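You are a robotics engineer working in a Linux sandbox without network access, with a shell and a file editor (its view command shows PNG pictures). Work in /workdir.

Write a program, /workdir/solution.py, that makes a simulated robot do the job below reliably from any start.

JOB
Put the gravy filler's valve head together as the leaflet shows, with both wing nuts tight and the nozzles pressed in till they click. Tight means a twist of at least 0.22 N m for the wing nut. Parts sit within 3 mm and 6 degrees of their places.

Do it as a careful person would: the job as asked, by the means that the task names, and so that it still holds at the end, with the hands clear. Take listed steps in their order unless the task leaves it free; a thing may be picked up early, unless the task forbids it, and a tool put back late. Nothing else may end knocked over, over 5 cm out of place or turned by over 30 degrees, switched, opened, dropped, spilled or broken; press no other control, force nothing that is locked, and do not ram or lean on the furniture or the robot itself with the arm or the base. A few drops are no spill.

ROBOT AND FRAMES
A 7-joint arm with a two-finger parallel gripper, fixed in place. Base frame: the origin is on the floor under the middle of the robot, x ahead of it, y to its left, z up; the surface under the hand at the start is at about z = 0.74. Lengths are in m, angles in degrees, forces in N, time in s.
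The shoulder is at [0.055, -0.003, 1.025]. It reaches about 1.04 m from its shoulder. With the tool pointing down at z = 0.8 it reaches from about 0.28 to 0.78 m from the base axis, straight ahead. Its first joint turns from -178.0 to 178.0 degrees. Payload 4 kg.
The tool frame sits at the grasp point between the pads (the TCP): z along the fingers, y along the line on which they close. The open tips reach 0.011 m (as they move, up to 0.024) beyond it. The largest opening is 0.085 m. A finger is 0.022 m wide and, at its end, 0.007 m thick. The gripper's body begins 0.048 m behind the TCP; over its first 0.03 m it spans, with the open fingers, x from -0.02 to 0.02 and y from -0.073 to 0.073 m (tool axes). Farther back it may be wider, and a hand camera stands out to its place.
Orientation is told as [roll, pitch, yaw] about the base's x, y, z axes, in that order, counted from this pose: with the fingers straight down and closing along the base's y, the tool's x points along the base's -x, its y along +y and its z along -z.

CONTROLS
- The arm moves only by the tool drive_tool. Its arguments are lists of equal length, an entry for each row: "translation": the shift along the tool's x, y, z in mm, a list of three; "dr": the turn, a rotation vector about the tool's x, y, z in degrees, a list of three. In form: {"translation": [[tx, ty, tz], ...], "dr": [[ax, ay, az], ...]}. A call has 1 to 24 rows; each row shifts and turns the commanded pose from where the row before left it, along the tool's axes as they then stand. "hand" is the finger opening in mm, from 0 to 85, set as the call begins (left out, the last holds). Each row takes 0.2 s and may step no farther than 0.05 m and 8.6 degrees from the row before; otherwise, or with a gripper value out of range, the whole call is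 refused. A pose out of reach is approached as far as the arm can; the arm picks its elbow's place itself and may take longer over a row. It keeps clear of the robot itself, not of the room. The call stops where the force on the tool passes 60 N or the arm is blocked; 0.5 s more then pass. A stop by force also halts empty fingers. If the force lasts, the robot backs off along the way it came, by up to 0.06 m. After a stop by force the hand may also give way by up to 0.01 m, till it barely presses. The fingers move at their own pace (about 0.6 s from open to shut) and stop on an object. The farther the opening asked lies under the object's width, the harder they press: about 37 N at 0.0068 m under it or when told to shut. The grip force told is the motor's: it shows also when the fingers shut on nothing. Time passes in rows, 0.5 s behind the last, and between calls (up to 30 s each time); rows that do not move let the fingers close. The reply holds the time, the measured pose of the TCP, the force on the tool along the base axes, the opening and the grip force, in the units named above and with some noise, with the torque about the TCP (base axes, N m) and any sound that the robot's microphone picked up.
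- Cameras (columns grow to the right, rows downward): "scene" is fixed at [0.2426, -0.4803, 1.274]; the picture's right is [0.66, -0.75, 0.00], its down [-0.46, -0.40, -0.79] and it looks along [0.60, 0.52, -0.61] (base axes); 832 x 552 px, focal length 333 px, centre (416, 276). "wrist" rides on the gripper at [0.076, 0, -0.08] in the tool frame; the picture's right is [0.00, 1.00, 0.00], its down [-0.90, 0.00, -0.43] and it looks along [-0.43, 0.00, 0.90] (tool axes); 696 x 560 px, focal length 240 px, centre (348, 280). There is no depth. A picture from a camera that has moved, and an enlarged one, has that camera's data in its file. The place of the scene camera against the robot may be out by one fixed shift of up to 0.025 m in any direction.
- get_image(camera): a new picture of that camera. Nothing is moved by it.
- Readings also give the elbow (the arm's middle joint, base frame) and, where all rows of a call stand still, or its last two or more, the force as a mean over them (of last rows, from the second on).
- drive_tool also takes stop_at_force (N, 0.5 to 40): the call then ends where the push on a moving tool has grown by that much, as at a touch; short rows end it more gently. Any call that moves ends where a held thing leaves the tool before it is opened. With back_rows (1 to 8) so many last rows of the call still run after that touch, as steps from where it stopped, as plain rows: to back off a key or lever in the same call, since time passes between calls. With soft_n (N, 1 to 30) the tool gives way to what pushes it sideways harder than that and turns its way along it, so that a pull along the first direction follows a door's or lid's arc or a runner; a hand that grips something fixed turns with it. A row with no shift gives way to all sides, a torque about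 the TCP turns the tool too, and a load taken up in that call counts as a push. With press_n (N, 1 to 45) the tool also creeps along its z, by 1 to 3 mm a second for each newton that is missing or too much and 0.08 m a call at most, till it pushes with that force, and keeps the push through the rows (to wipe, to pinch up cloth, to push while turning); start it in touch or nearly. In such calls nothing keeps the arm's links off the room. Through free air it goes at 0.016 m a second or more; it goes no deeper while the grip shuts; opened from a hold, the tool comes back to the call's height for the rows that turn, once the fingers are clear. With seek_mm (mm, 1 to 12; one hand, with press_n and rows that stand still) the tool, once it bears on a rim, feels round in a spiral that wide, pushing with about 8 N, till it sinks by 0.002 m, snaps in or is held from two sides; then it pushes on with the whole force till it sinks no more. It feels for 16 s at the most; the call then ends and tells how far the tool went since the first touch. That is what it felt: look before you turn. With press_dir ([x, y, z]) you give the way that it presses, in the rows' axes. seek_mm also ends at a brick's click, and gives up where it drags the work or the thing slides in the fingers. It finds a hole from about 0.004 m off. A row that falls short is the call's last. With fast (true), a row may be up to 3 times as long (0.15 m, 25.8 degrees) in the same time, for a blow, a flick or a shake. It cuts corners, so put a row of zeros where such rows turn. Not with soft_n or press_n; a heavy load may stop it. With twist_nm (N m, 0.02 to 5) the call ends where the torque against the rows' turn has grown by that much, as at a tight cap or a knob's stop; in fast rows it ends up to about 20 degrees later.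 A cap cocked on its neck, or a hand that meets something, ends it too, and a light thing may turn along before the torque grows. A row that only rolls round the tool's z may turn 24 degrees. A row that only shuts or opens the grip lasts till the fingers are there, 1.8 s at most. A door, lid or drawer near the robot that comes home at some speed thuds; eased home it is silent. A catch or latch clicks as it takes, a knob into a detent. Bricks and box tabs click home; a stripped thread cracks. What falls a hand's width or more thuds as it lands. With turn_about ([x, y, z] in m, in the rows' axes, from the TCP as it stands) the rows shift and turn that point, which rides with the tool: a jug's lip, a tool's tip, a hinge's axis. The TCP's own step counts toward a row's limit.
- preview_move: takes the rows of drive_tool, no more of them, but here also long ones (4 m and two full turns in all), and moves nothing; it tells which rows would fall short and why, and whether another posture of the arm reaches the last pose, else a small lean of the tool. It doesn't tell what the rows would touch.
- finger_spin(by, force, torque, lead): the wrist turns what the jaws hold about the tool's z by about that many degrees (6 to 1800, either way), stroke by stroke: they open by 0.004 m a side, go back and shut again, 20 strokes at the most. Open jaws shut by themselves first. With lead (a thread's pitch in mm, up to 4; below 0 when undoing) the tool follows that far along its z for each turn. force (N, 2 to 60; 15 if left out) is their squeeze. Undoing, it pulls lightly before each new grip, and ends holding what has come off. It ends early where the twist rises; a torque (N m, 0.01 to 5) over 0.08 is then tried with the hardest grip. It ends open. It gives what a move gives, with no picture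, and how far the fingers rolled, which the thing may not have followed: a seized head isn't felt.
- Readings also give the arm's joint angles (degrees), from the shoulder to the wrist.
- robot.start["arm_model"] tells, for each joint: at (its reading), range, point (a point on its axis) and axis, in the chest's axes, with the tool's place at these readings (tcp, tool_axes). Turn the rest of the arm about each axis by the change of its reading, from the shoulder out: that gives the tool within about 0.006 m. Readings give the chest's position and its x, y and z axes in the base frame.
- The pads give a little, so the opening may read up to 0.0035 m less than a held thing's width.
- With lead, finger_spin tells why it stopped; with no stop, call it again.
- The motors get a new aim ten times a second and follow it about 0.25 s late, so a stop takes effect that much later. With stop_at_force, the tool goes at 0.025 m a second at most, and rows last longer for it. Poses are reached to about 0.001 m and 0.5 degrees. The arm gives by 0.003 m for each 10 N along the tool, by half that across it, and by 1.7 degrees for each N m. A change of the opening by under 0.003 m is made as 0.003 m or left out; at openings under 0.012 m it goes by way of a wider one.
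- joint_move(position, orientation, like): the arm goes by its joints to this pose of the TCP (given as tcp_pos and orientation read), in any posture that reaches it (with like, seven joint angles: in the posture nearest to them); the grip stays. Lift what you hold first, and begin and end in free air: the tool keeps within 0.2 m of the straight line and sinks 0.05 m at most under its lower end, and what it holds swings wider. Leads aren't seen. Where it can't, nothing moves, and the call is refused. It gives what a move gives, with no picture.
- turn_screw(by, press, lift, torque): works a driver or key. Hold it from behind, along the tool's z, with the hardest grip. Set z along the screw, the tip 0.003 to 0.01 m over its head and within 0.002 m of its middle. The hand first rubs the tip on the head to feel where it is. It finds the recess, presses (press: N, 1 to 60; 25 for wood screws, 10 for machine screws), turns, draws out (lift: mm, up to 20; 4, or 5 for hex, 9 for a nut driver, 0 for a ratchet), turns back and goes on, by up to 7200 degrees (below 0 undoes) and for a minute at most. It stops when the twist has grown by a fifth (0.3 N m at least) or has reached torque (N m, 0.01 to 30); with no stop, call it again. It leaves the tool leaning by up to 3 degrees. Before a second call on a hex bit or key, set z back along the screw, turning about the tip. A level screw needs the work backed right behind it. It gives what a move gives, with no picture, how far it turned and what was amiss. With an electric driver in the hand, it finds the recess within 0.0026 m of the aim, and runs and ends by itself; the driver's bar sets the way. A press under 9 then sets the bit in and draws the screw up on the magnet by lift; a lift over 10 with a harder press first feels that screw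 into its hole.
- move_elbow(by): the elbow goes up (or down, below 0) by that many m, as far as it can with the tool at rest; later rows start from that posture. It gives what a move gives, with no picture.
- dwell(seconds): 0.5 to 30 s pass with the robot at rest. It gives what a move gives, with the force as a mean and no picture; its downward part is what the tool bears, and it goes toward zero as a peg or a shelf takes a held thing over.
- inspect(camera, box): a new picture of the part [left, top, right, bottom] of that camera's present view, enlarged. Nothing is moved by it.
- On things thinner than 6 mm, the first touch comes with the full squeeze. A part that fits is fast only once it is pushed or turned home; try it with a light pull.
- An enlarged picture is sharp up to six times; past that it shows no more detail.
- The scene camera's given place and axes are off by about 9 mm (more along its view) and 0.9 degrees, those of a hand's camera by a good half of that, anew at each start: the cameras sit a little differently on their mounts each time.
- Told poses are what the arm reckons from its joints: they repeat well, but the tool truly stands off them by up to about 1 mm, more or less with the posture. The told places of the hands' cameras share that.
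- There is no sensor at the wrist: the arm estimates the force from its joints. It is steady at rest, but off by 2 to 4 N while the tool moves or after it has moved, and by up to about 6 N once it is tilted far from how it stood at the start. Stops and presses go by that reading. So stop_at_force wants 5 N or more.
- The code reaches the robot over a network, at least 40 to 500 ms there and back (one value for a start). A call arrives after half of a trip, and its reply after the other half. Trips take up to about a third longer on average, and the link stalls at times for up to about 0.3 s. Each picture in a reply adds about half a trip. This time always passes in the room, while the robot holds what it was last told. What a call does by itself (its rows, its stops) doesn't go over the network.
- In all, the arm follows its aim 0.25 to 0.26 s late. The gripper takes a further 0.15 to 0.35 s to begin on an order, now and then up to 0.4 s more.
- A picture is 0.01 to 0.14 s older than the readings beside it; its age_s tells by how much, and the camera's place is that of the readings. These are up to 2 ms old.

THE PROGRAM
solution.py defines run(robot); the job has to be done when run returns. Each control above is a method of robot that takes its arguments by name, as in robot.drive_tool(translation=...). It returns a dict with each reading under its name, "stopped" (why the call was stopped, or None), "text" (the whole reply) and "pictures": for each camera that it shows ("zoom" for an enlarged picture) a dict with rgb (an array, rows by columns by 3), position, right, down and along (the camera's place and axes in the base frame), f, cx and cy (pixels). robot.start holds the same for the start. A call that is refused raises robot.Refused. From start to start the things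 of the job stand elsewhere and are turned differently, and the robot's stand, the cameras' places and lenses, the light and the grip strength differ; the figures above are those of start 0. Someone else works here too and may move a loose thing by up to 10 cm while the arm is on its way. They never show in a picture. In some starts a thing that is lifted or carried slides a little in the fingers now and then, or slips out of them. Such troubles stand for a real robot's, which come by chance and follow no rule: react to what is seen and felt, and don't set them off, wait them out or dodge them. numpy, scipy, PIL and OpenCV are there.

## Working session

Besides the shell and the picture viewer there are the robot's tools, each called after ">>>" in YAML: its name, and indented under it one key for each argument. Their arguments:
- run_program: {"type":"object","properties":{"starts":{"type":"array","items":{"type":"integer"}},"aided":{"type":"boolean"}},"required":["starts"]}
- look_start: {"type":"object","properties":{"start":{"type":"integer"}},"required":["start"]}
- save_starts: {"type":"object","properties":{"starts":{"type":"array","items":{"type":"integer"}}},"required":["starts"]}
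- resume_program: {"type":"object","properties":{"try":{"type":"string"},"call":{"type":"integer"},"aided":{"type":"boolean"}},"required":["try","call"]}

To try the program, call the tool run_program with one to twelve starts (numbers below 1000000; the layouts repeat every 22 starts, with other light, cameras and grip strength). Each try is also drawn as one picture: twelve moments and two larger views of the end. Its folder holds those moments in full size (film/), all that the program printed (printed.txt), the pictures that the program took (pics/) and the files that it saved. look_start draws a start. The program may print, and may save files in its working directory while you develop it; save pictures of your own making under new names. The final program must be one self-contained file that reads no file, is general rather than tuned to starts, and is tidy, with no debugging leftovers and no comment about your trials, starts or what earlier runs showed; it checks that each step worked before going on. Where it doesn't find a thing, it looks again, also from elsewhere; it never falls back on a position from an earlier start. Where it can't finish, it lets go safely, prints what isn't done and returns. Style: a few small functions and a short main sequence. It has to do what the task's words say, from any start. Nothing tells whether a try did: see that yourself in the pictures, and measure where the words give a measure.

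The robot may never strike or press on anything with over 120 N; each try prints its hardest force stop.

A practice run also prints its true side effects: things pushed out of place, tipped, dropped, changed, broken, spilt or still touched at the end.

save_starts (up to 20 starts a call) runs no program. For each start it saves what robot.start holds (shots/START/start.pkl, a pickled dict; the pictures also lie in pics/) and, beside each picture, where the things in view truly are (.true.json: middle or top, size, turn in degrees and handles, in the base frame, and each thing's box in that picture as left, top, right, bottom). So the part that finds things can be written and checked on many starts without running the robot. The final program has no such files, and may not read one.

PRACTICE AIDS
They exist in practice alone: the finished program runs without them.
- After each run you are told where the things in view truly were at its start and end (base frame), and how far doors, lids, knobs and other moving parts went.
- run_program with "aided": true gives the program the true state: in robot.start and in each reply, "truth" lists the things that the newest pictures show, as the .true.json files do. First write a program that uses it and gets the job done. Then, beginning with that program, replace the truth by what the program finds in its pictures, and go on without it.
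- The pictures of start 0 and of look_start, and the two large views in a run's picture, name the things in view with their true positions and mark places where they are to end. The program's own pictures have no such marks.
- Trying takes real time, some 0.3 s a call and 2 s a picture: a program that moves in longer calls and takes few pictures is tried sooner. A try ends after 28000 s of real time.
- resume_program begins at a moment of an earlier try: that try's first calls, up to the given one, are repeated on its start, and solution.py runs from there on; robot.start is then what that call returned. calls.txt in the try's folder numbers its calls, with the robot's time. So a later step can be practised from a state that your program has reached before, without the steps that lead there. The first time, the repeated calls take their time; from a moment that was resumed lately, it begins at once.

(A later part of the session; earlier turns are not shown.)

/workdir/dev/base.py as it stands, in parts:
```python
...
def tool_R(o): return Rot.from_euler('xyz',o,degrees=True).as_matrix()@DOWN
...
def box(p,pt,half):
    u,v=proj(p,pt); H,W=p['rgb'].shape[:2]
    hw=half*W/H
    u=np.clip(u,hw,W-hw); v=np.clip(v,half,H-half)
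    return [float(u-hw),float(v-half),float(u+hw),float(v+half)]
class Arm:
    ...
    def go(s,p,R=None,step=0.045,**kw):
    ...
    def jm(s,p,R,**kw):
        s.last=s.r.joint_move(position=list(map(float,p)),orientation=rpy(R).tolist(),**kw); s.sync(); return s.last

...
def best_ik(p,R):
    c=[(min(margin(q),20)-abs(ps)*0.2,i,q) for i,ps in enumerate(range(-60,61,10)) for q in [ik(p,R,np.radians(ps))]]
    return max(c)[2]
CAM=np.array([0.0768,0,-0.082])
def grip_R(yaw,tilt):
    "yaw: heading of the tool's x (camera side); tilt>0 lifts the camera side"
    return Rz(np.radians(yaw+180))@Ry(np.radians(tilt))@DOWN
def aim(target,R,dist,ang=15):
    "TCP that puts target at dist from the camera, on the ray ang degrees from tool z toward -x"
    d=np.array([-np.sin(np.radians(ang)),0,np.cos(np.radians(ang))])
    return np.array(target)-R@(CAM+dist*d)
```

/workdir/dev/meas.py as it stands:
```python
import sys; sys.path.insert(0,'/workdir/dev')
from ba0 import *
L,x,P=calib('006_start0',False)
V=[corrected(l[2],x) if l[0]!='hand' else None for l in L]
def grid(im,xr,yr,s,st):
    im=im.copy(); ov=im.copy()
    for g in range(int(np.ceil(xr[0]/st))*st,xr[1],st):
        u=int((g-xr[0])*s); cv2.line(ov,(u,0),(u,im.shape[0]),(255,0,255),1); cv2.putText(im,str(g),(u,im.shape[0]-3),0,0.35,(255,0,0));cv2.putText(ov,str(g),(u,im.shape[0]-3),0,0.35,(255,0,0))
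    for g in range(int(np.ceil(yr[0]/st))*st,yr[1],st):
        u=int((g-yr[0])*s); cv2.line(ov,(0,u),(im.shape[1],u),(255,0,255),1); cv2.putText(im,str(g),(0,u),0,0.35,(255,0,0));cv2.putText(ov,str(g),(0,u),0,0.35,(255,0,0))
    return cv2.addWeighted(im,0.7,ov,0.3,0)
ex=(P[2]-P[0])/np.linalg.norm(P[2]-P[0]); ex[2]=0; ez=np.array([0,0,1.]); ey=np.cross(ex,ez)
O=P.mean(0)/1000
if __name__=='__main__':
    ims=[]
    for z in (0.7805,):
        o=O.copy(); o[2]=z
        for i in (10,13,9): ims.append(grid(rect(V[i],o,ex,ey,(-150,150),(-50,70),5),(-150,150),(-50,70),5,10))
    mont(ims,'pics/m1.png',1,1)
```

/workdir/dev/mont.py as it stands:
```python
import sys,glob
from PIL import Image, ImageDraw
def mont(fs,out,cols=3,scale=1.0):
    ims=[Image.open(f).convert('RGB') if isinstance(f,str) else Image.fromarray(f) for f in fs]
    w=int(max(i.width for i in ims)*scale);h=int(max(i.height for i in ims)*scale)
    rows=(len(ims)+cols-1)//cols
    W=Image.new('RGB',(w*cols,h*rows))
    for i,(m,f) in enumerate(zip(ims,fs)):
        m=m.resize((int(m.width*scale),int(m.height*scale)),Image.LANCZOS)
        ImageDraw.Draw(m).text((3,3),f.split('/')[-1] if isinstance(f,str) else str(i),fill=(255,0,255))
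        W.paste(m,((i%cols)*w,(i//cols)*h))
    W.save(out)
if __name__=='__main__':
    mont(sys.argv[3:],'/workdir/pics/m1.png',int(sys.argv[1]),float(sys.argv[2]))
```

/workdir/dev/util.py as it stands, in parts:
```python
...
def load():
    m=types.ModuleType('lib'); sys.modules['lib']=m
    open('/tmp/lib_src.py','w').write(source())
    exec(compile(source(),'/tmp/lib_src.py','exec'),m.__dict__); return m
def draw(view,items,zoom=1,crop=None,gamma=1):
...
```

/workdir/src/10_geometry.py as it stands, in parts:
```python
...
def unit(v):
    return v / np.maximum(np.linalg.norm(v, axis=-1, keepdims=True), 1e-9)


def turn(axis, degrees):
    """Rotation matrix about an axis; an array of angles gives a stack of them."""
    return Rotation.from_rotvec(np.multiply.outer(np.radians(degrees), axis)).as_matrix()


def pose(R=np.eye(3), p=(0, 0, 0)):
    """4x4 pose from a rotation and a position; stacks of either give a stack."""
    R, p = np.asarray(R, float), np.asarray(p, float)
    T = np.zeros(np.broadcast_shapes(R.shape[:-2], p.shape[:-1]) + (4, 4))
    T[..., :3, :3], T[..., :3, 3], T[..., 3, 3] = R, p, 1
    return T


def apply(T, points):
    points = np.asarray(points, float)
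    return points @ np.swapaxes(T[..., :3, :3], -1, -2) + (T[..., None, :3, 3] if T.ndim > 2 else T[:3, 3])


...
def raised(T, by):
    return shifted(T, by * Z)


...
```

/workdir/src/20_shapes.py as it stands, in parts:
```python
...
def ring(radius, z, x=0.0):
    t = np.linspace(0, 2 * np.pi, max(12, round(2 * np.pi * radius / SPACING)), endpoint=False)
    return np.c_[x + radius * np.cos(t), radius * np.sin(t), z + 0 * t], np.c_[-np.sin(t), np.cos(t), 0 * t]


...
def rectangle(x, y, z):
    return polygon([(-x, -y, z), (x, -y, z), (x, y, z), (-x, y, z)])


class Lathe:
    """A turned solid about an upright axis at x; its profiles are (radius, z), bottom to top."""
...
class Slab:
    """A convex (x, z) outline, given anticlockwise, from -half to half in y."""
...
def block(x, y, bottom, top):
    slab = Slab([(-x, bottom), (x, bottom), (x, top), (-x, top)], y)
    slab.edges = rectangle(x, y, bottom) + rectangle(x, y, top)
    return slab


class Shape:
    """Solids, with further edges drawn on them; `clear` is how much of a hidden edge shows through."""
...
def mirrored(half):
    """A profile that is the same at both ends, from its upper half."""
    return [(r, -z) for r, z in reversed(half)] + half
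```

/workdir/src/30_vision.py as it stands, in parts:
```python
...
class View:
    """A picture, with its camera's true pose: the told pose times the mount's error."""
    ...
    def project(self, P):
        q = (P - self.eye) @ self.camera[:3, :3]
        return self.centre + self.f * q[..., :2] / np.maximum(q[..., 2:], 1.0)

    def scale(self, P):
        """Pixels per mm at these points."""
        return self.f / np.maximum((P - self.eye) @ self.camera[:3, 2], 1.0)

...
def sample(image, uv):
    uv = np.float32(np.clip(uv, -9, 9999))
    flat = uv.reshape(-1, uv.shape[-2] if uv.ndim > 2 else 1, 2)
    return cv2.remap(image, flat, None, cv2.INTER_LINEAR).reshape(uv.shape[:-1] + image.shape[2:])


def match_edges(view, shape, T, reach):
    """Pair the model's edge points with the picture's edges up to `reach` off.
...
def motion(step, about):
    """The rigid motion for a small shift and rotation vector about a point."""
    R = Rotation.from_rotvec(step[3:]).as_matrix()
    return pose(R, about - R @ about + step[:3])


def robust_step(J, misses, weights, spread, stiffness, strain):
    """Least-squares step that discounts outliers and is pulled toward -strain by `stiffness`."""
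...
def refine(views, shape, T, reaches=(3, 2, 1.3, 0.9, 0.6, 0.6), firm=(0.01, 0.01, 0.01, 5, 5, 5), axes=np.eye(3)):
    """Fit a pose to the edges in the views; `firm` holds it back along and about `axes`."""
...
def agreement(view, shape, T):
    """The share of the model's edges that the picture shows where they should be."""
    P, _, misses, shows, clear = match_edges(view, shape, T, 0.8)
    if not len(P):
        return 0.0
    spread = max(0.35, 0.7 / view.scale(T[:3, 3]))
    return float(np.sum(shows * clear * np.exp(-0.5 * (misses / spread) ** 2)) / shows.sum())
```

View /workdir/pics/m1.png

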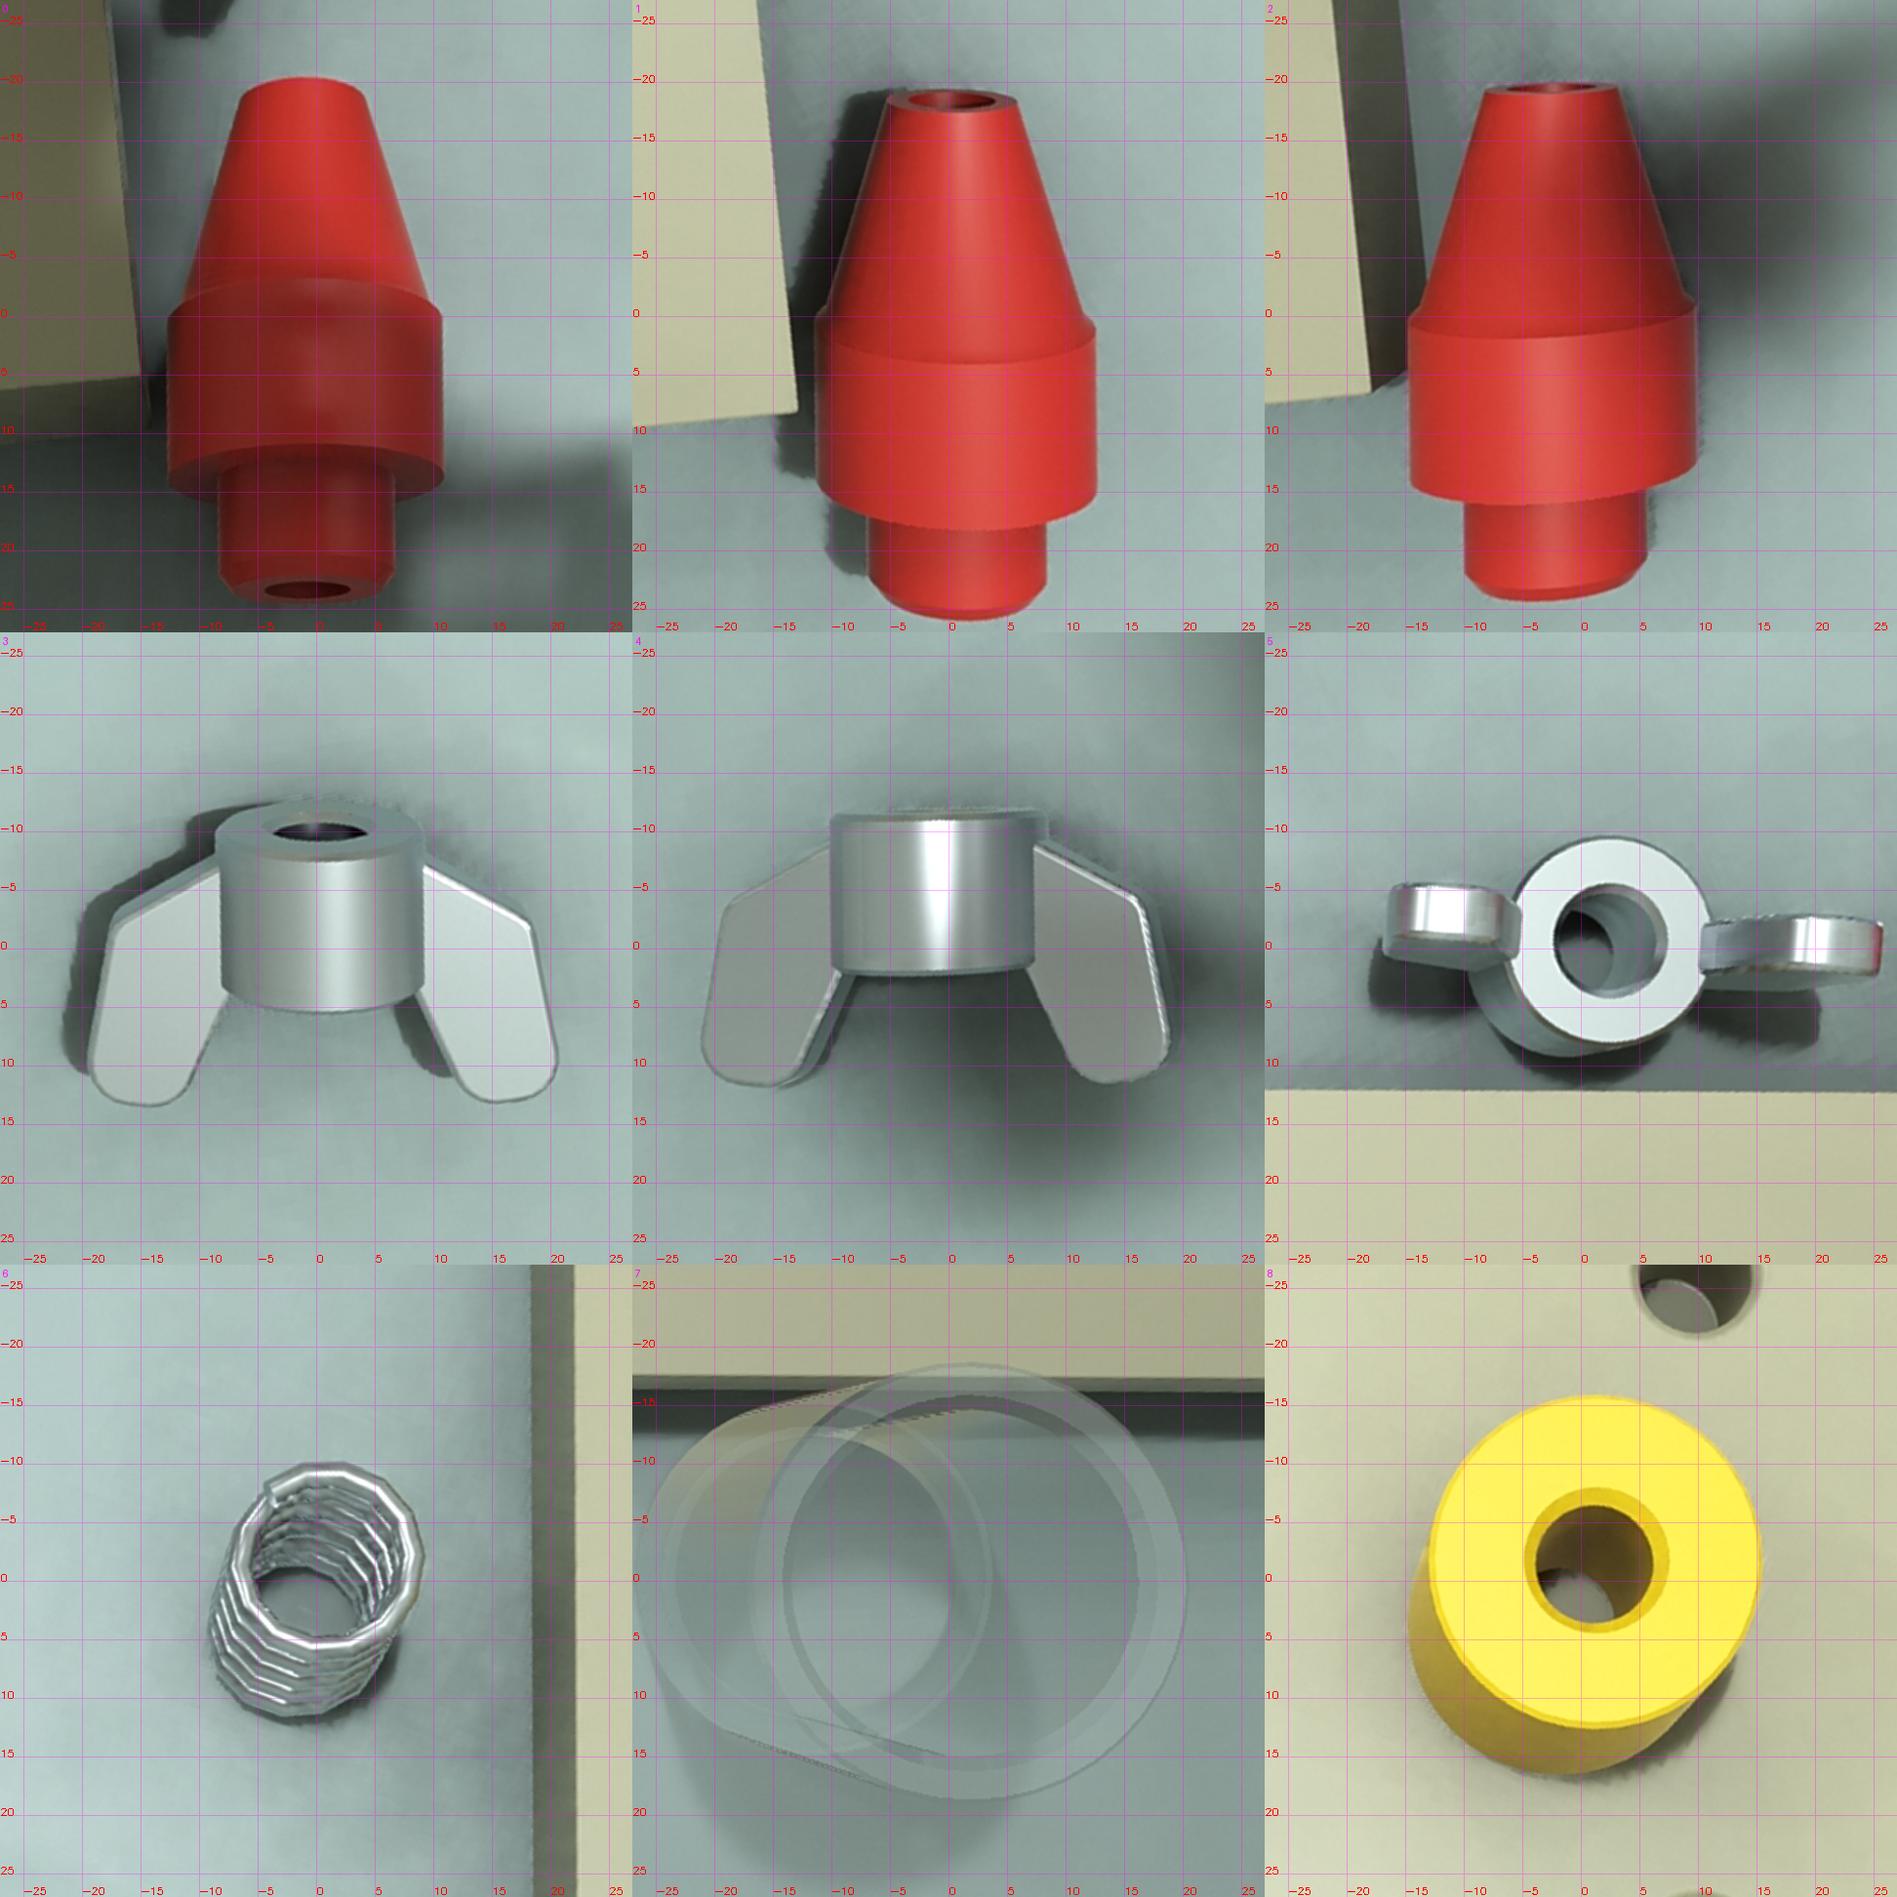

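```bash
cd /workdir; cat > solution.py <<'E'
import sys; sys.path.insert(0,'/workdir/dev')
from base import *
def run(robot):
    t0=time.time()
    a=Arm(robot); log=[]
    def shot(tag,pt,half):
        r0=a.go(a.p)
        R=tool_R(r0['orientation']); p=np.array(r0['tcp_pos'])
        cam=dict(position=p+R@CAM,right=R[:,1],down=R@[-.9026,0,-.4305],along=R@[-.4305,0,.9026],f=240,cx=348,cy=280,rgb=np.zeros((560,696,3)))
        r=robot.inspect(camera='wrist',box=box(cam,pt,half))
        log.append((tag,{k:v for k,v in r0.items() if k!='pictures'},r['pictures']['zoom'],None))
    B=np.array([0.55,0.03,0.77])
    R=grip_R(0,20); p=aim(B,R,0.3,15); a.jm(p,R,like=best_ik(p,R).tolist())
    for yaw,tilt,d,off in ((0,20,0.3,(0,0)),(0,20,0.22,(0,0)),(0,20,0.42,(0,0)),(0,20,0.25,(0,0.2)),(0,20,0.25,(0,-0.2)),(0,20,0.25,(-0.15,0)),(0,0,0.25,(0.1,0)),(0,0,0.25,(0,0.1)),(0,0,0.25,(0,-0.1)),
        (80,0,0.25,(0,0)),(150,0,0.25,(0,0)),(0,0,0.25,(0,0)),(-80,0,0.25,(0,0)),(-150,0,0.25,(0,0)),(-60,35,0.26,(0,0)),(0,45,0.26,(0,0)),(60,35,0.26,(0,0))):
        R=grip_R(yaw,tilt); p=aim(B+[*off,0],R,d,15); a.go(p,R); shot('body',B,100*0.25/d)
    for h in (85,60,40,20,0):
        a.go(a.p,hand=h); shot('fingers',a.p+a.R[:,2]*0.01,130)
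    pickle.dump(log,open('log.pkl','wb')); print(time.time()-t0)
E
```

```text
(no output)
```

>>> run_program:
  starts: [0,21]

```text
start 0: the program ran to its end; ended at 82 s after 67 calls; force stops 0; side effects: none; picture: runs/008_start0/film.png
truly, at the start (base frame, m): valve seat middle [0.616, 0.265, 0.769], turned 89.0 degrees; valve seat middle [0.486, 0.42, 0.751], turned -177.0 degrees; valve seat middle [0.744, 0.173, 0.758], turned 67.0 degrees; poppet middle [0.743, 0.445, 0.759], turned -62.0 degrees; poppet middle [0.461, 0.184, 0.759], turned -74.0 degrees; poppet middle [0.441, 0.084, 0.759], turned -107.0 degrees; spring middle [0.771, 0.318, 0.753], turned 102.0 degrees; spring middle [0.491, 0.286, 0.753], turned -49.0 degrees; spring middle [0.761, 0.029, 0.753], turned 95.0 degrees; sight tube middle [0.466, -0.301, 0.783], turned 147.0 degrees; sight tube middle [0.54, -0.429, 0.765], turned 62.0 degrees; sight tube middle [0.595, -0.334, 0.783], turned -101.0 degrees; head cover middle [0.701, 0.013, 0.758], turned 89.0 degrees; wing nut middle [0.766, -0.294, 0.749], turned 98.0 degrees; wing nut middle [0.618, -0.175, 0.752], turned -5.0 degrees; nozzle middle [0.676, -0.174, 0.752], turned 84.0 degrees
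truly, at the end (base frame, m): valve seat middle [0.616, 0.265, 0.769], turned 89.0 degrees; valve seat middle [0.486, 0.42, 0.751], turned -177.0 degrees; valve seat middle [0.744, 0.173, 0.758], turned 67.0 degrees; poppet middle [0.743, 0.445, 0.759], turned -62.0 degrees; poppet middle [0.461, 0.184, 0.759], turned -74.0 degrees; poppet middle [0.441, 0.084, 0.759], turned -107.0 degrees; spring middle [0.771, 0.318, 0.753], turned 102.0 degrees; spring middle [0.491, 0.286, 0.753], turned -49.0 degrees; spring middle [0.761, 0.029, 0.753], turned 95.0 degrees; sight tube middle [0.466, -0.301, 0.783], turned 147.0 degrees; sight tube middle [0.54, -0.429, 0.765], turned 62.0 degrees; sight tube middle [0.595, -0.334, 0.783], turned -101.0 degrees; head cover middle [0.701, 0.013, 0.758], turned 89.0 degrees; wing nut middle [0.766, -0.294, 0.749], turned 98.0 degrees; wing nut middle [0.618, -0.175, 0.752], turned -5.0 degrees; nozzle middle [0.676, -0.174, 0.752], turned 84.0 degrees
79.58708810806274

start 21: the program ran to its end; ended at 72 s after 67 calls; force stops 0; side effects: none; picture: runs/008_start21/film.png
truly, at the start (base frame, m): valve seat middle [0.776, 0.352, 0.751], turned 161.0 degrees; valve seat middle [0.528, 0.205, 0.757], turned 177.0 degrees; valve seat middle [0.473, 0.319, 0.751], turned 118.0 degrees; poppet middle [0.484, 0.523, 0.759], turned -50.0 degrees; poppet middle [0.757, 0.082, 0.759], turned -173.0 degrees; poppet middle [0.477, 0.215, 0.759], turned 130.0 degrees; spring middle [0.796, 0.414, 0.753], turned 23.0 degrees; spring middle [0.67, 0.44, 0.771], turned 102.0 degrees; spring middle [0.487, 0.386, 0.753], turned 42.0 degrees; sight tube middle [0.548, -0.255, 0.783], turned 88.0 degrees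; sight tube middle [0.474, -0.274, 0.765], turned -83.0 degrees; sight tube middle [0.551, -0.395, 0.765], turned -116.0 degrees; head cover middle [0.67, 0.068, 0.758], turned -99.0 degrees; wing nut middle [0.656, -0.385, 0.749], turned -122.0 degrees; wing nut middle [0.484, -0.098, 0.752], turned 85.0 degrees; nozzle middle [0.836, -0.263, 0.752], turned 73.0 degrees
truly, at the end (base frame, m): valve seat middle [0.776, 0.352, 0.751], turned 161.0 degrees; valve seat middle [0.528, 0.205, 0.757], turned 177.0 degrees; valve seat middle [0.473, 0.319, 0.751], turned 118.0 degrees; poppet middle [0.484, 0.523, 0.759], turned -50.0 degrees; poppet middle [0.757, 0.082, 0.759], turned -173.0 degrees; poppet middle [0.477, 0.215, 0.759], turned 130.0 degrees; spring middle [0.796, 0.414, 0.753], turned 23.0 degrees; spring middle [0.67, 0.44, 0.771], turned 102.0 degrees; spring middle [0.487, 0.386, 0.753], turned 42.0 degrees; sight tube middle [0.548, -0.255, 0.783], turned 88.0 degrees; sight tube middle [0.474, -0.274, 0.765], turned -83.0 degrees; sight tube middle [0.551, -0.395, 0.765], turned -116.0 degrees; head cover middle [0.67, 0.068, 0.758], turned -99.0 degrees; wing nut middle [0.656, -0.385, 0.749], turned -122.0 degrees; wing nut middle [0.484, -0.098, 0.752], turned 85.0 degrees; nozzle middle [0.836, -0.263, 0.752], turned 73.0 degrees
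72.57490634918213
```

```bash
cd /workdir; cat > dev/ba1.py <<'E'
import sys; sys.path.insert(0,'/workdir/dev')
from util import *
from scipy.optimize import least_squares
from scipy.spatial.transform import Rotation as Rot
m=load()
def dotpx(v,P,r=7):
    # centre of the dark dot near P
    g=cv2.GaussianBlur(v.log.mean(2),(0,0),0.8); c=v.project(P); s=v.scale(P)
    k=int(s*12); x0,y0=int(c[0])-k,int(c[1])-k
    if x0<0 or y0<0: return None
    b=cv2.GaussianBlur(g,(0,0),s*3)-cv2.GaussianBlur(g,(0,0),s*7)
    w=b[y0:y0+2*k,x0:x0+2*k]; j,i=np.unravel_index(w.argmin(),w.shape); c=np.array([x0+i,y0+j],float)
    for it in range(2):
        t=np.linspace(0,2*np.pi,48,endpoint=False); rr=np.arange(3.5,10,.1)*s
        pr=cv2.remap(g,np.float32(c[0]+np.outer(np.cos(t),rr)),np.float32(c[1]+np.outer(np.sin(t),rr)),cv2.INTER_LINEAR)
        d=np.diff(np.exp(pr),axis=1); kk=rr[d.argmax(1)]+.05*s
        pts=np.float32(np.c_[c[0]+kk*np.cos(t),c[1]+kk*np.sin(t)])
        e=cv2.fitEllipse(pts); c=np.array(e[0])
    a=np.radians(e[2]); q=(pts-c)@np.array([[np.cos(a),-np.sin(a)],[np.sin(a),np.cos(a)]])/(np.array(e[1])/2)
    if np.std(np.hypot(*q.T))>0.03: return None
    return c,pts
for d,P0 in (('008_start0',[[552,-53.5,770],[552,0,770],[552,53.6,770]]),('008_start21',[[550,-7,770],[550,50,770],[550,104,770]])):
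    L=pickle.load(open(f'runs/{d}/log.pkl','rb')); P0=np.array(P0,float)
    V=[m.View(l[2]) for l in L if l[0]=='body']
    obs=[(v,k,o) for v in V for k in range(3) for o in [dotpx(v,P0[k])] if o]
    for mode in ((0,0),(1,0),(1,1)):
        def cam(v,x): return v.told@m.motion(np.r_[x[:3],np.radians(x[3:6])],np.zeros(3))
        def f(x):
            out=[]
            for v,k,(c,pts) in obs:
                C=cam(v,x); q=(x[8:].reshape(3,3)[k]-C[:3,3])@C[:3,:3]; n=q[:2]/q[2]
                out.append((v.centre+v.f*(1+x[6]*mode[0]/100)*n*(1+mode[1]*x[7]/100*(n@n))-c)*q[2]/v.f)
            return np.concatenate(out+[x[6:8]*1e-3])
        s=least_squares(f,np.r_[np.zeros(8),P0.ravel()],loss='soft_l1',f_scale=0.3)
        P=s.x[8:].reshape(3,3)
        print(d,len(obs),'cam',s.x[:8],'rms',s.fun.std().round(3),P[1],np.linalg.norm(np.diff(P,axis=0),axis=1))
E
python3 dev/ba1.py
```

```text
008_start0 38 cam [ -6.35   0.93 -13.29  -0.3    0.06  -0.27   0.    -0.  ] rms 0.106 [549.96   0.16 769.99] [56.02 56.01]
008_start0 38 cam [ -6.36   0.95 -13.43  -0.3    0.06  -0.27   0.06   0.  ] rms 0.106 [549.96   0.16 769.99] [56.02 56.01]
008_start0 38 cam [ -6.31   0.8  -12.7   -0.33   0.05  -0.27  -0.17  -0.18] rms 0.105 [549.97   0.17 770.01] [56.03 55.99]
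008_start21 46 cam [-2.16 -4.57  2.23 -0.42 -0.02  0.08 -0.    0.  ] rms 0.12 [549.71  50.26 769.75] [55.97 56.01]
008_start21 46 cam [-2.2  -4.74  3.43 -0.46 -0.01  0.08 -0.52  0.  ] rms 0.115 [549.71  50.26 769.78] [55.99 56.02]
008_start21 46 cam [-2.2  -4.75  3.49 -0.46 -0.01  0.08 -0.54 -0.02] rms 0.115 [549.71  50.25 769.78] [55.98 56.02]
```

```bash
cd /workdir; cat > dev/meas3.py <<'E'
import sys; sys.path.insert(0,'/workdir/dev')
from util import *
m=load(); globals().update({k:v for k,v in m.__dict__.items() if not k.startswith('__')})
def views(d,x):
    L=pickle.load(open(f'/workdir/runs/{d}/log.pkl','rb'))
    E=motion(np.r_[x[:3],np.radians(x[3:6])],np.zeros(3))
    return [View(l[2],E) for l in L],L
x0=np.array([-6.35,0.93,-13.29,-0.3,0.06,-0.27]); x21=np.array([-2.16,-4.57,2.23,-0.42,-0.02,0.08])
V,L=views('006_start0',x0)
def measure(name,vs,T,rings,reach=0.7):
    print(name,T[:3,3],T[:3,2])
    for ri in rings:
        r,z=ri[:2]; x=ri[2] if len(ri)>2 else 0
        for it in range(4):
            sh=Shape(marks=[ring(r,z,x)]); sh.solids=[types.SimpleNamespace(holds=s.holds,limbs=lambda e:()) for s in CUR.solids]; sh.clear=CUR.clear
            out=[match_edges(v,sh,T,reach) for v in vs]
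            P,a,mi,w,c=map(np.concatenate,zip(*out))
            if len(P)<8: break
            q=apply(inv(T),P); rad=unit((q-[x,0,0])*[1,1,0])@T[:3,:3].T
            J=np.c_[(a*rad).sum(1),a@T[:3,2],a@T[:3,0]]
            s=robust_step(J,mi,w*c,0.15,np.diag([0.05,0.05,1e6 if x==0 else 0.05]),np.zeros(3)); r+=s[0]; z+=s[1]; x+=s[2] if x else 0
        else: print(f'   {ri} -> r {r:.2f} z {z:.2f} x {x:.2f} n {len(P)} clear {c.mean():.2f} mad {np.median(abs(mi)):.2f}')
def rr(l): return [tuple(p) for p in l.outside.tolist()+l.bore.tolist()]
ims=[]
def go(name,sh,vs,T,rings,half=30):
    global CUR; CUR=sh
    T=refine(vs,sh,T,(4,3,3,2,2,1.3,1.3,0.9,0.6,0.6,0.6)); measure(name,vs,T,rings); print('  agree',[round(agreement(v,sh,T),2) for v in vs])
    for v in vs[:3]: ims.append(draw(v,[(sh,T)],2,(T[:3,3],half,480)))
    return T
seat=Shape([Lathe(mirrored([(15,10),(14.2,11)]),mirrored([(5.3,9.5),(6.6,11)]))])
pop=Shape([Lathe(mirrored([(12,4.2),(11.2,5),(5,5),(5,17.7),(3.7,19)]))])
tube=Shape([Lathe(mirrored([(20,24.5)]),mirrored([(16,23),(17.2,24.5)]))],clear=0.4)
noz=Shape([Lathe([(6.5,-22),(8,-20),(8,-12),(12.5,-12),(12.5,2),(11.3,3.5),(5.7,22)],[(3.8,-22),(3.8,22)])])
wing=[(9,-9.7),(18.7,-4.5),(21,7.5),(20.3,10.7),(17.3,12.3),(14,12),(11.8,10),(8.3,2)]
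nut=Shape([Lathe([(9.4,-12.5),(9.2,1.5)],[(4.3,-12.5),(4.3,1.5)]),Slab(wing,2.5),Slab([(-x,z) for x,z in wing[::-1]],2.5)])
spring=Shape([Lathe(mirrored([(8.7,12)]),mirrored([(6.3,12)]))])
if __name__=='__main__':
    go('seat',seat,V[14:17],pose(p=(616,265,769)),rr(seat.solids[0]),22)
    go('pop',pop,V[20:23],pose(p=(461,184,759)),rr(pop.solids[0]),22)
    go('tube',tube,V[26:29],pose(p=(466,-301,782.5)),rr(tube.solids[0]))
    go('tube',tube,V[29:32],pose(p=(540,-429,764.5)),rr(tube.solids[0]))
    go('noz',noz,V[37:40],pose(turn(Z,84)@turn(X,-90),(677.5,-174,752.5)),rr(noz.solids[0]))
    go('nut',nut,V[32:34],pose(turn(Z,98)@turn(X,90),(766,-294,749.4)),rr(nut.solids[0]),26)
    go('nut',nut,V[34:37],pose(turn(Z,-5),(618,-175,752.5)),rr(nut.solids[0]),26)
    go('spring',spring,V[23:26],pose(p=(491,286,753)),rr(spring.solids[0]),20)
    mont([ims[i] for i in (1,4,7,10,12,13,15,16,17,18,20,21)],'pics/m1.png',4,1)
E
python3 dev/meas3.py
```

```text
seat [615.96 265.14 769.38] [-0.  0.  1.]
   (15.0, -10.0) -> r 14.95 z -10.15 x 0.00 n 66 clear 0.99 mad 0.10
   (15.0, 10.0) -> r 14.97 z 10.01 x 0.00 n 141 clear 1.00 mad 0.10
   (14.2, 11.0) -> r 14.63 z 11.17 x 0.00 n 138 clear 0.98 mad 0.14
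   (5.3, 9.5) -> r 5.30 z 9.49 x 0.00 n 51 clear 1.00 mad 0.11
   (6.6, 11.0) -> r 6.54 z 10.73 x 0.00 n 63 clear 0.99 mad 0.11
  agree [0.78, 0.85, 0.82]
pop [460.87 184.34 758.91] [0. 0. 1.]
   (12.0, -4.2) -> r 11.97 z -4.12 x 0.00 n 56 clear 0.97 mad 0.08
   (12.0, 4.2) -> r 12.01 z 4.15 x 0.00 n 114 clear 1.00 mad 0.08
   (11.2, 5.0) -> r 10.98 z 5.05 x 0.00 n 105 clear 0.83 mad 0.10
   (5.0, 5.0) -> r 5.05 z 5.23 x 0.00 n 28 clear 0.92 mad 0.09
   (5.0, 17.7) -> r 5.03 z 17.03 x 0.00 n 35 clear 0.86 mad 0.12
   (3.7, 19.0) -> r 3.03 z 18.98 x 0.00 n 36 clear 0.82 mad 0.08
  agree [0.7, 0.75, 0.77]
tube [ 465.9  -301.09  782.03] [-0. -0.  1.]
   (20.0, -24.5) -> r 20.02 z -23.53 x 0.00 n 189 clear 0.85 mad 0.10
   (20.0, 24.5) -> r 19.99 z 24.54 x 0.00 n 189 clear 0.91 mad 0.08
   (17.2, -24.5) -> r 16.87 z -24.13 x 0.00 n 159 clear 0.54 mad 0.16
   (16.0, -23.0) -> r 15.74 z -22.94 x 0.00 n 147 clear 0.83 mad 0.10
   (16.0, 23.0) -> r 15.71 z 23.76 x 0.00 n 147 clear 0.91 mad 0.09
   (17.2, 24.5) -> r 16.94 z 24.92 x 0.00 n 159 clear 0.75 mad 0.08
  agree [0.7, 0.73, 0.62]
tube [ 539.77 -428.64  764.08] [0. 0. 1.]
   (20.0, -24.5) -> r 19.92 z -23.13 x 0.00 n 189 clear 0.83 mad 0.13
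   (20.0, 24.5) -> r 19.89 z 24.71 x 0.00 n 189 clear 0.91 mad 0.12
   (17.2, -24.5) -> r 16.94 z -23.50 x 0.00 n 159 clear 0.48 mad 0.13
   (16.0, -23.0) -> r 15.74 z -22.63 x 0.00 n 147 clear 0.77 mad 0.16
   (16.0, 23.0) -> r 15.74 z 23.81 x 0.00 n 150 clear 0.86 mad 0.14
   (17.2, 24.5) -> r 16.90 z 25.12 x 0.00 n 159 clear 0.71 mad 0.10
  agree [0.59, 0.67, 0.6]
noz [ 676.3 -174.3  752.3] [-1.   0.1 -0. ]
   (6.5, -22.0) -> r 6.65 z -21.95 x 0.00 n 42 clear 0.94 mad 0.03
   (8.0, -20.0) -> r 7.95 z -20.50 x 0.00 n 43 clear 0.87 mad 0.07
   (8.0, -12.0) -> r 7.79 z -11.88 x 0.00 n 11 clear 0.69 mad 0.06
   (12.5, -12.0) -> r 12.36 z -12.02 x 0.00 n 69 clear 0.97 mad 0.05
   (12.5, 2.0) -> r 12.51 z 2.02 x 0.00 n 68 clear 0.96 mad 0.05
   (11.3, 3.5) -> r 11.65 z 2.49 x 0.00 n 26 clear 0.36 mad 0.29
   (5.7, 22.0) -> r 5.77 z 21.97 x 0.00 n 46 clear 0.95 mad 0.10
   (3.8, -22.0) -> r 3.78 z -21.99 x 0.00 n 12 clear 1.00 mad 0.03
   (3.8, 22.0) -> r 4.24 z 22.04 x 0.00 n 25 clear 0.99 mad 0.07
  agree [0.82, 0.78, 0.81]
nut [ 766.11 -293.55  747.82] [0.99 0.15 0.02]
   (9.4, -12.5) -> r 9.22 z -12.45 x 0.00 n 56 clear 0.91 mad 0.13
   (9.2, 1.5) -> r 8.80 z 1.56 x 0.00 n 24 clear 0.99 mad 0.07
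   (4.3, -12.5) -> r 5.41 z -12.48 x 0.00 n 34 clear 0.92 mad 0.05
  agree [0.79, 0.81]
nut [ 617.98 -174.89  752.06] [-0.01  0.    1.  ]
   (9.4, -12.5) -> r 9.47 z -11.68 x 0.00 n 38 clear 0.87 mad 0.09
   (9.2, 1.5) -> r 9.01 z 1.96 x 0.00 n 72 clear 0.95 mad 0.07
   (4.3, 1.5) -> r 4.33 z 1.11 x 0.00 n 42 clear 0.98 mad 0.05
  agree [0.83, 0.83, 0.76]
spring [490.88 285.93 752.72] [0.   0.02 1.  ]
   (8.7, -12.0) -> r 8.56 z -12.71 x 0.00 n 40 clear 0.99 mad 0.11
   (8.7, 12.0) -> r 8.59 z 12.50 x 0.00 n 81 clear 0.94 mad 0.15
   (6.3, 12.0) -> r 6.48 z 11.31 x 0.00 n 45 clear 0.93 mad 0.15
  agree [0.73, 0.77, 0.77]
```

View /workdir/pics/m1.png

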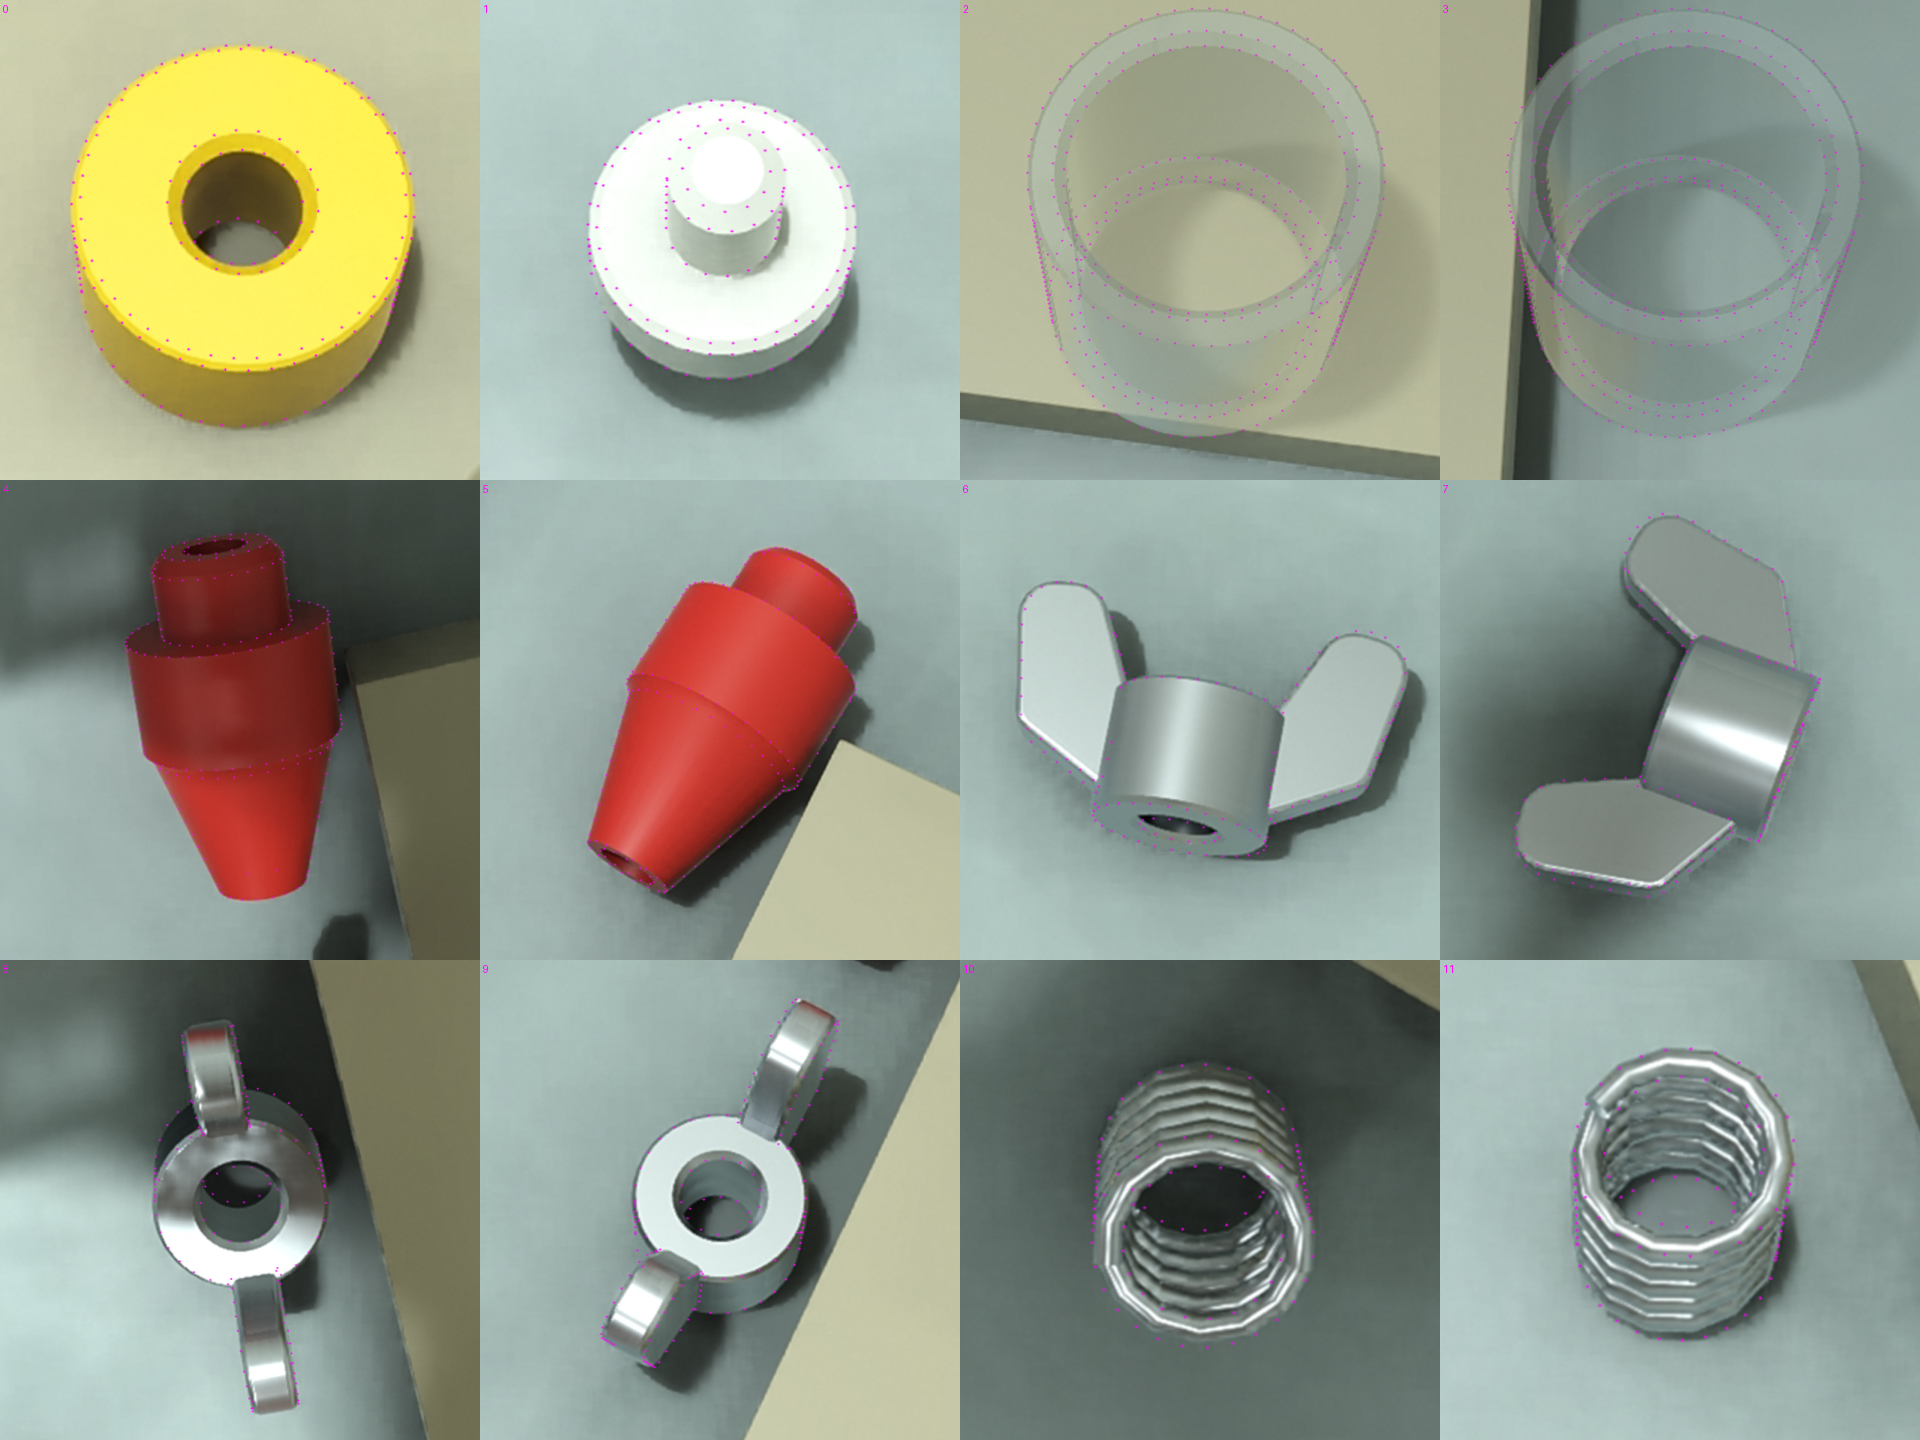

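```bash
cd /workdir; cat > dev/meas4.py <<'E'
import sys; sys.path.insert(0,'/workdir/dev')
import meas3; from meas3 import *
from meas import grid
def rectv(v,T,xr,yr,s,st=10):
    a,b=np.meshgrid(np.arange(xr[0],xr[1],1/s),np.arange(yr[0],yr[1],1/s))
    return grid(sample(v.rgb,v.project(apply(T,np.stack([a,b,0*a],-1)))),xr,yr,s,st)
V8,L8=views('008_start0',x0)
if __name__=='__main__':
    body=Shape(marks=rectangle(122,32,40)+[ring(r,z,x) for x in(-56,0,56) for r,z in((17,40),(7.3,30))])
    vs=V[6:14]+V8[:17]
    meas3.CUR=body
    T=refine(vs,body,pose(turn(Z,90),(550,0,740))); 
    measure('body',vs,T,[(17,40),(15.4,38.5),(7.3,30),(3,118,106),(3,118,-106),(4,40,106),(3,115,106),(3,121,106)],1.5)
    cover=Shape([block(122,24,-6,6)],[ring(r,6,x) for x,r in((-106,5.5),(-56,9),(0,9),(56,9),(106,5.5))]); meas3.CUR=cover
    C=refine(vs,cover,pose(turn(Z,89),(701,13,758)));
    measure('cover',vs,C,[(9,6),(8,5),(5.5,6,106),(4.5,5,106),(5.5,6,-106),(9,6,56)],0.6)
    print(agreement(vs[4],cover,C),agreement(vs[4],body,T))
    ims=[rectv(V[10],T@pose(turn(X,90)),(-150,150),(-10,130),3)[::-1].copy(),
         rectv(V8[2],raised(T,3),(-150,150),(-200,60),3)[:700],
         rectv(V8[15],T@pose(turn(X,90)),(-150,150),(-10,130),3)[::-1].copy(),
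         rectv(V[10],raised(T,12),(-150,150),(-200,60),3)[:700]]
    mont(ims,'pics/m1.png',2,1)
    w=View(pickle.load(open('shots/0/start.pkl','rb'))['pictures']['wrist'],motion(np.r_[x0[:3],np.radians(x0[3:6])],np.zeros(3)))
    cv2.imwrite('pics/m2.png',rectv(w,pose(turn(Z,90),(0,0,758)),(-800,800),(-1000,-200),1.2,50)[...,::-1])
E
python3 dev/meas4.py 2>&1 | grep -v -i -e warn -e 'd=np' -e 'a = op'
```

```text
body [549.81   0.07 739.7 ] [0. 0. 1.]
   (17, 40) -> r 16.82 z 39.61 x 0.00 n 1325 clear 0.98 mad 0.15
   (15.4, 38.5) -> r 15.32 z 38.81 x 0.00 n 1200 clear 0.96 mad 0.19
   (7.3, 30) -> r 7.26 z 30.46 x 0.00 n 575 clear 1.00 mad 0.10
   (3, 118, 106) -> r 3.02 z 113.70 x 105.85 n 240 clear 0.89 mad 0.48
   (3, 118, -106) -> r 3.04 z 117.99 x -105.77 n 96 clear 0.42 mad 0.66
   (4, 40, 106) -> r 3.88 z 40.47 x 106.11 n 300 clear 0.74 mad 0.26
   (3, 115, 106) -> r 3.01 z 113.38 x 105.90 n 240 clear 0.91 mad 0.16
   (3, 121, 106) -> r 2.99 z 120.95 x 105.80 n 237 clear 0.32 mad 0.68
cover [701.25  12.63 757.48] [ 0. -0.  1.]
   (9, 6) -> r 8.61 z 5.87 x 0.00 n 280 clear 0.61 mad 0.50
   (5.5, 6, 106) -> r 4.64 z 5.21 x 106.05 n 128 clear 0.93 mad 0.28
   (5.5, 6, -106) -> r 4.73 z 5.39 x -105.91 n 125 clear 0.76 mad 0.40
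   (9, 6, 56) -> r 8.92 z 6.24 x 56.02 n 271 clear 0.60 mad 0.51
0.7503335881357133 0.7647350115476271
```

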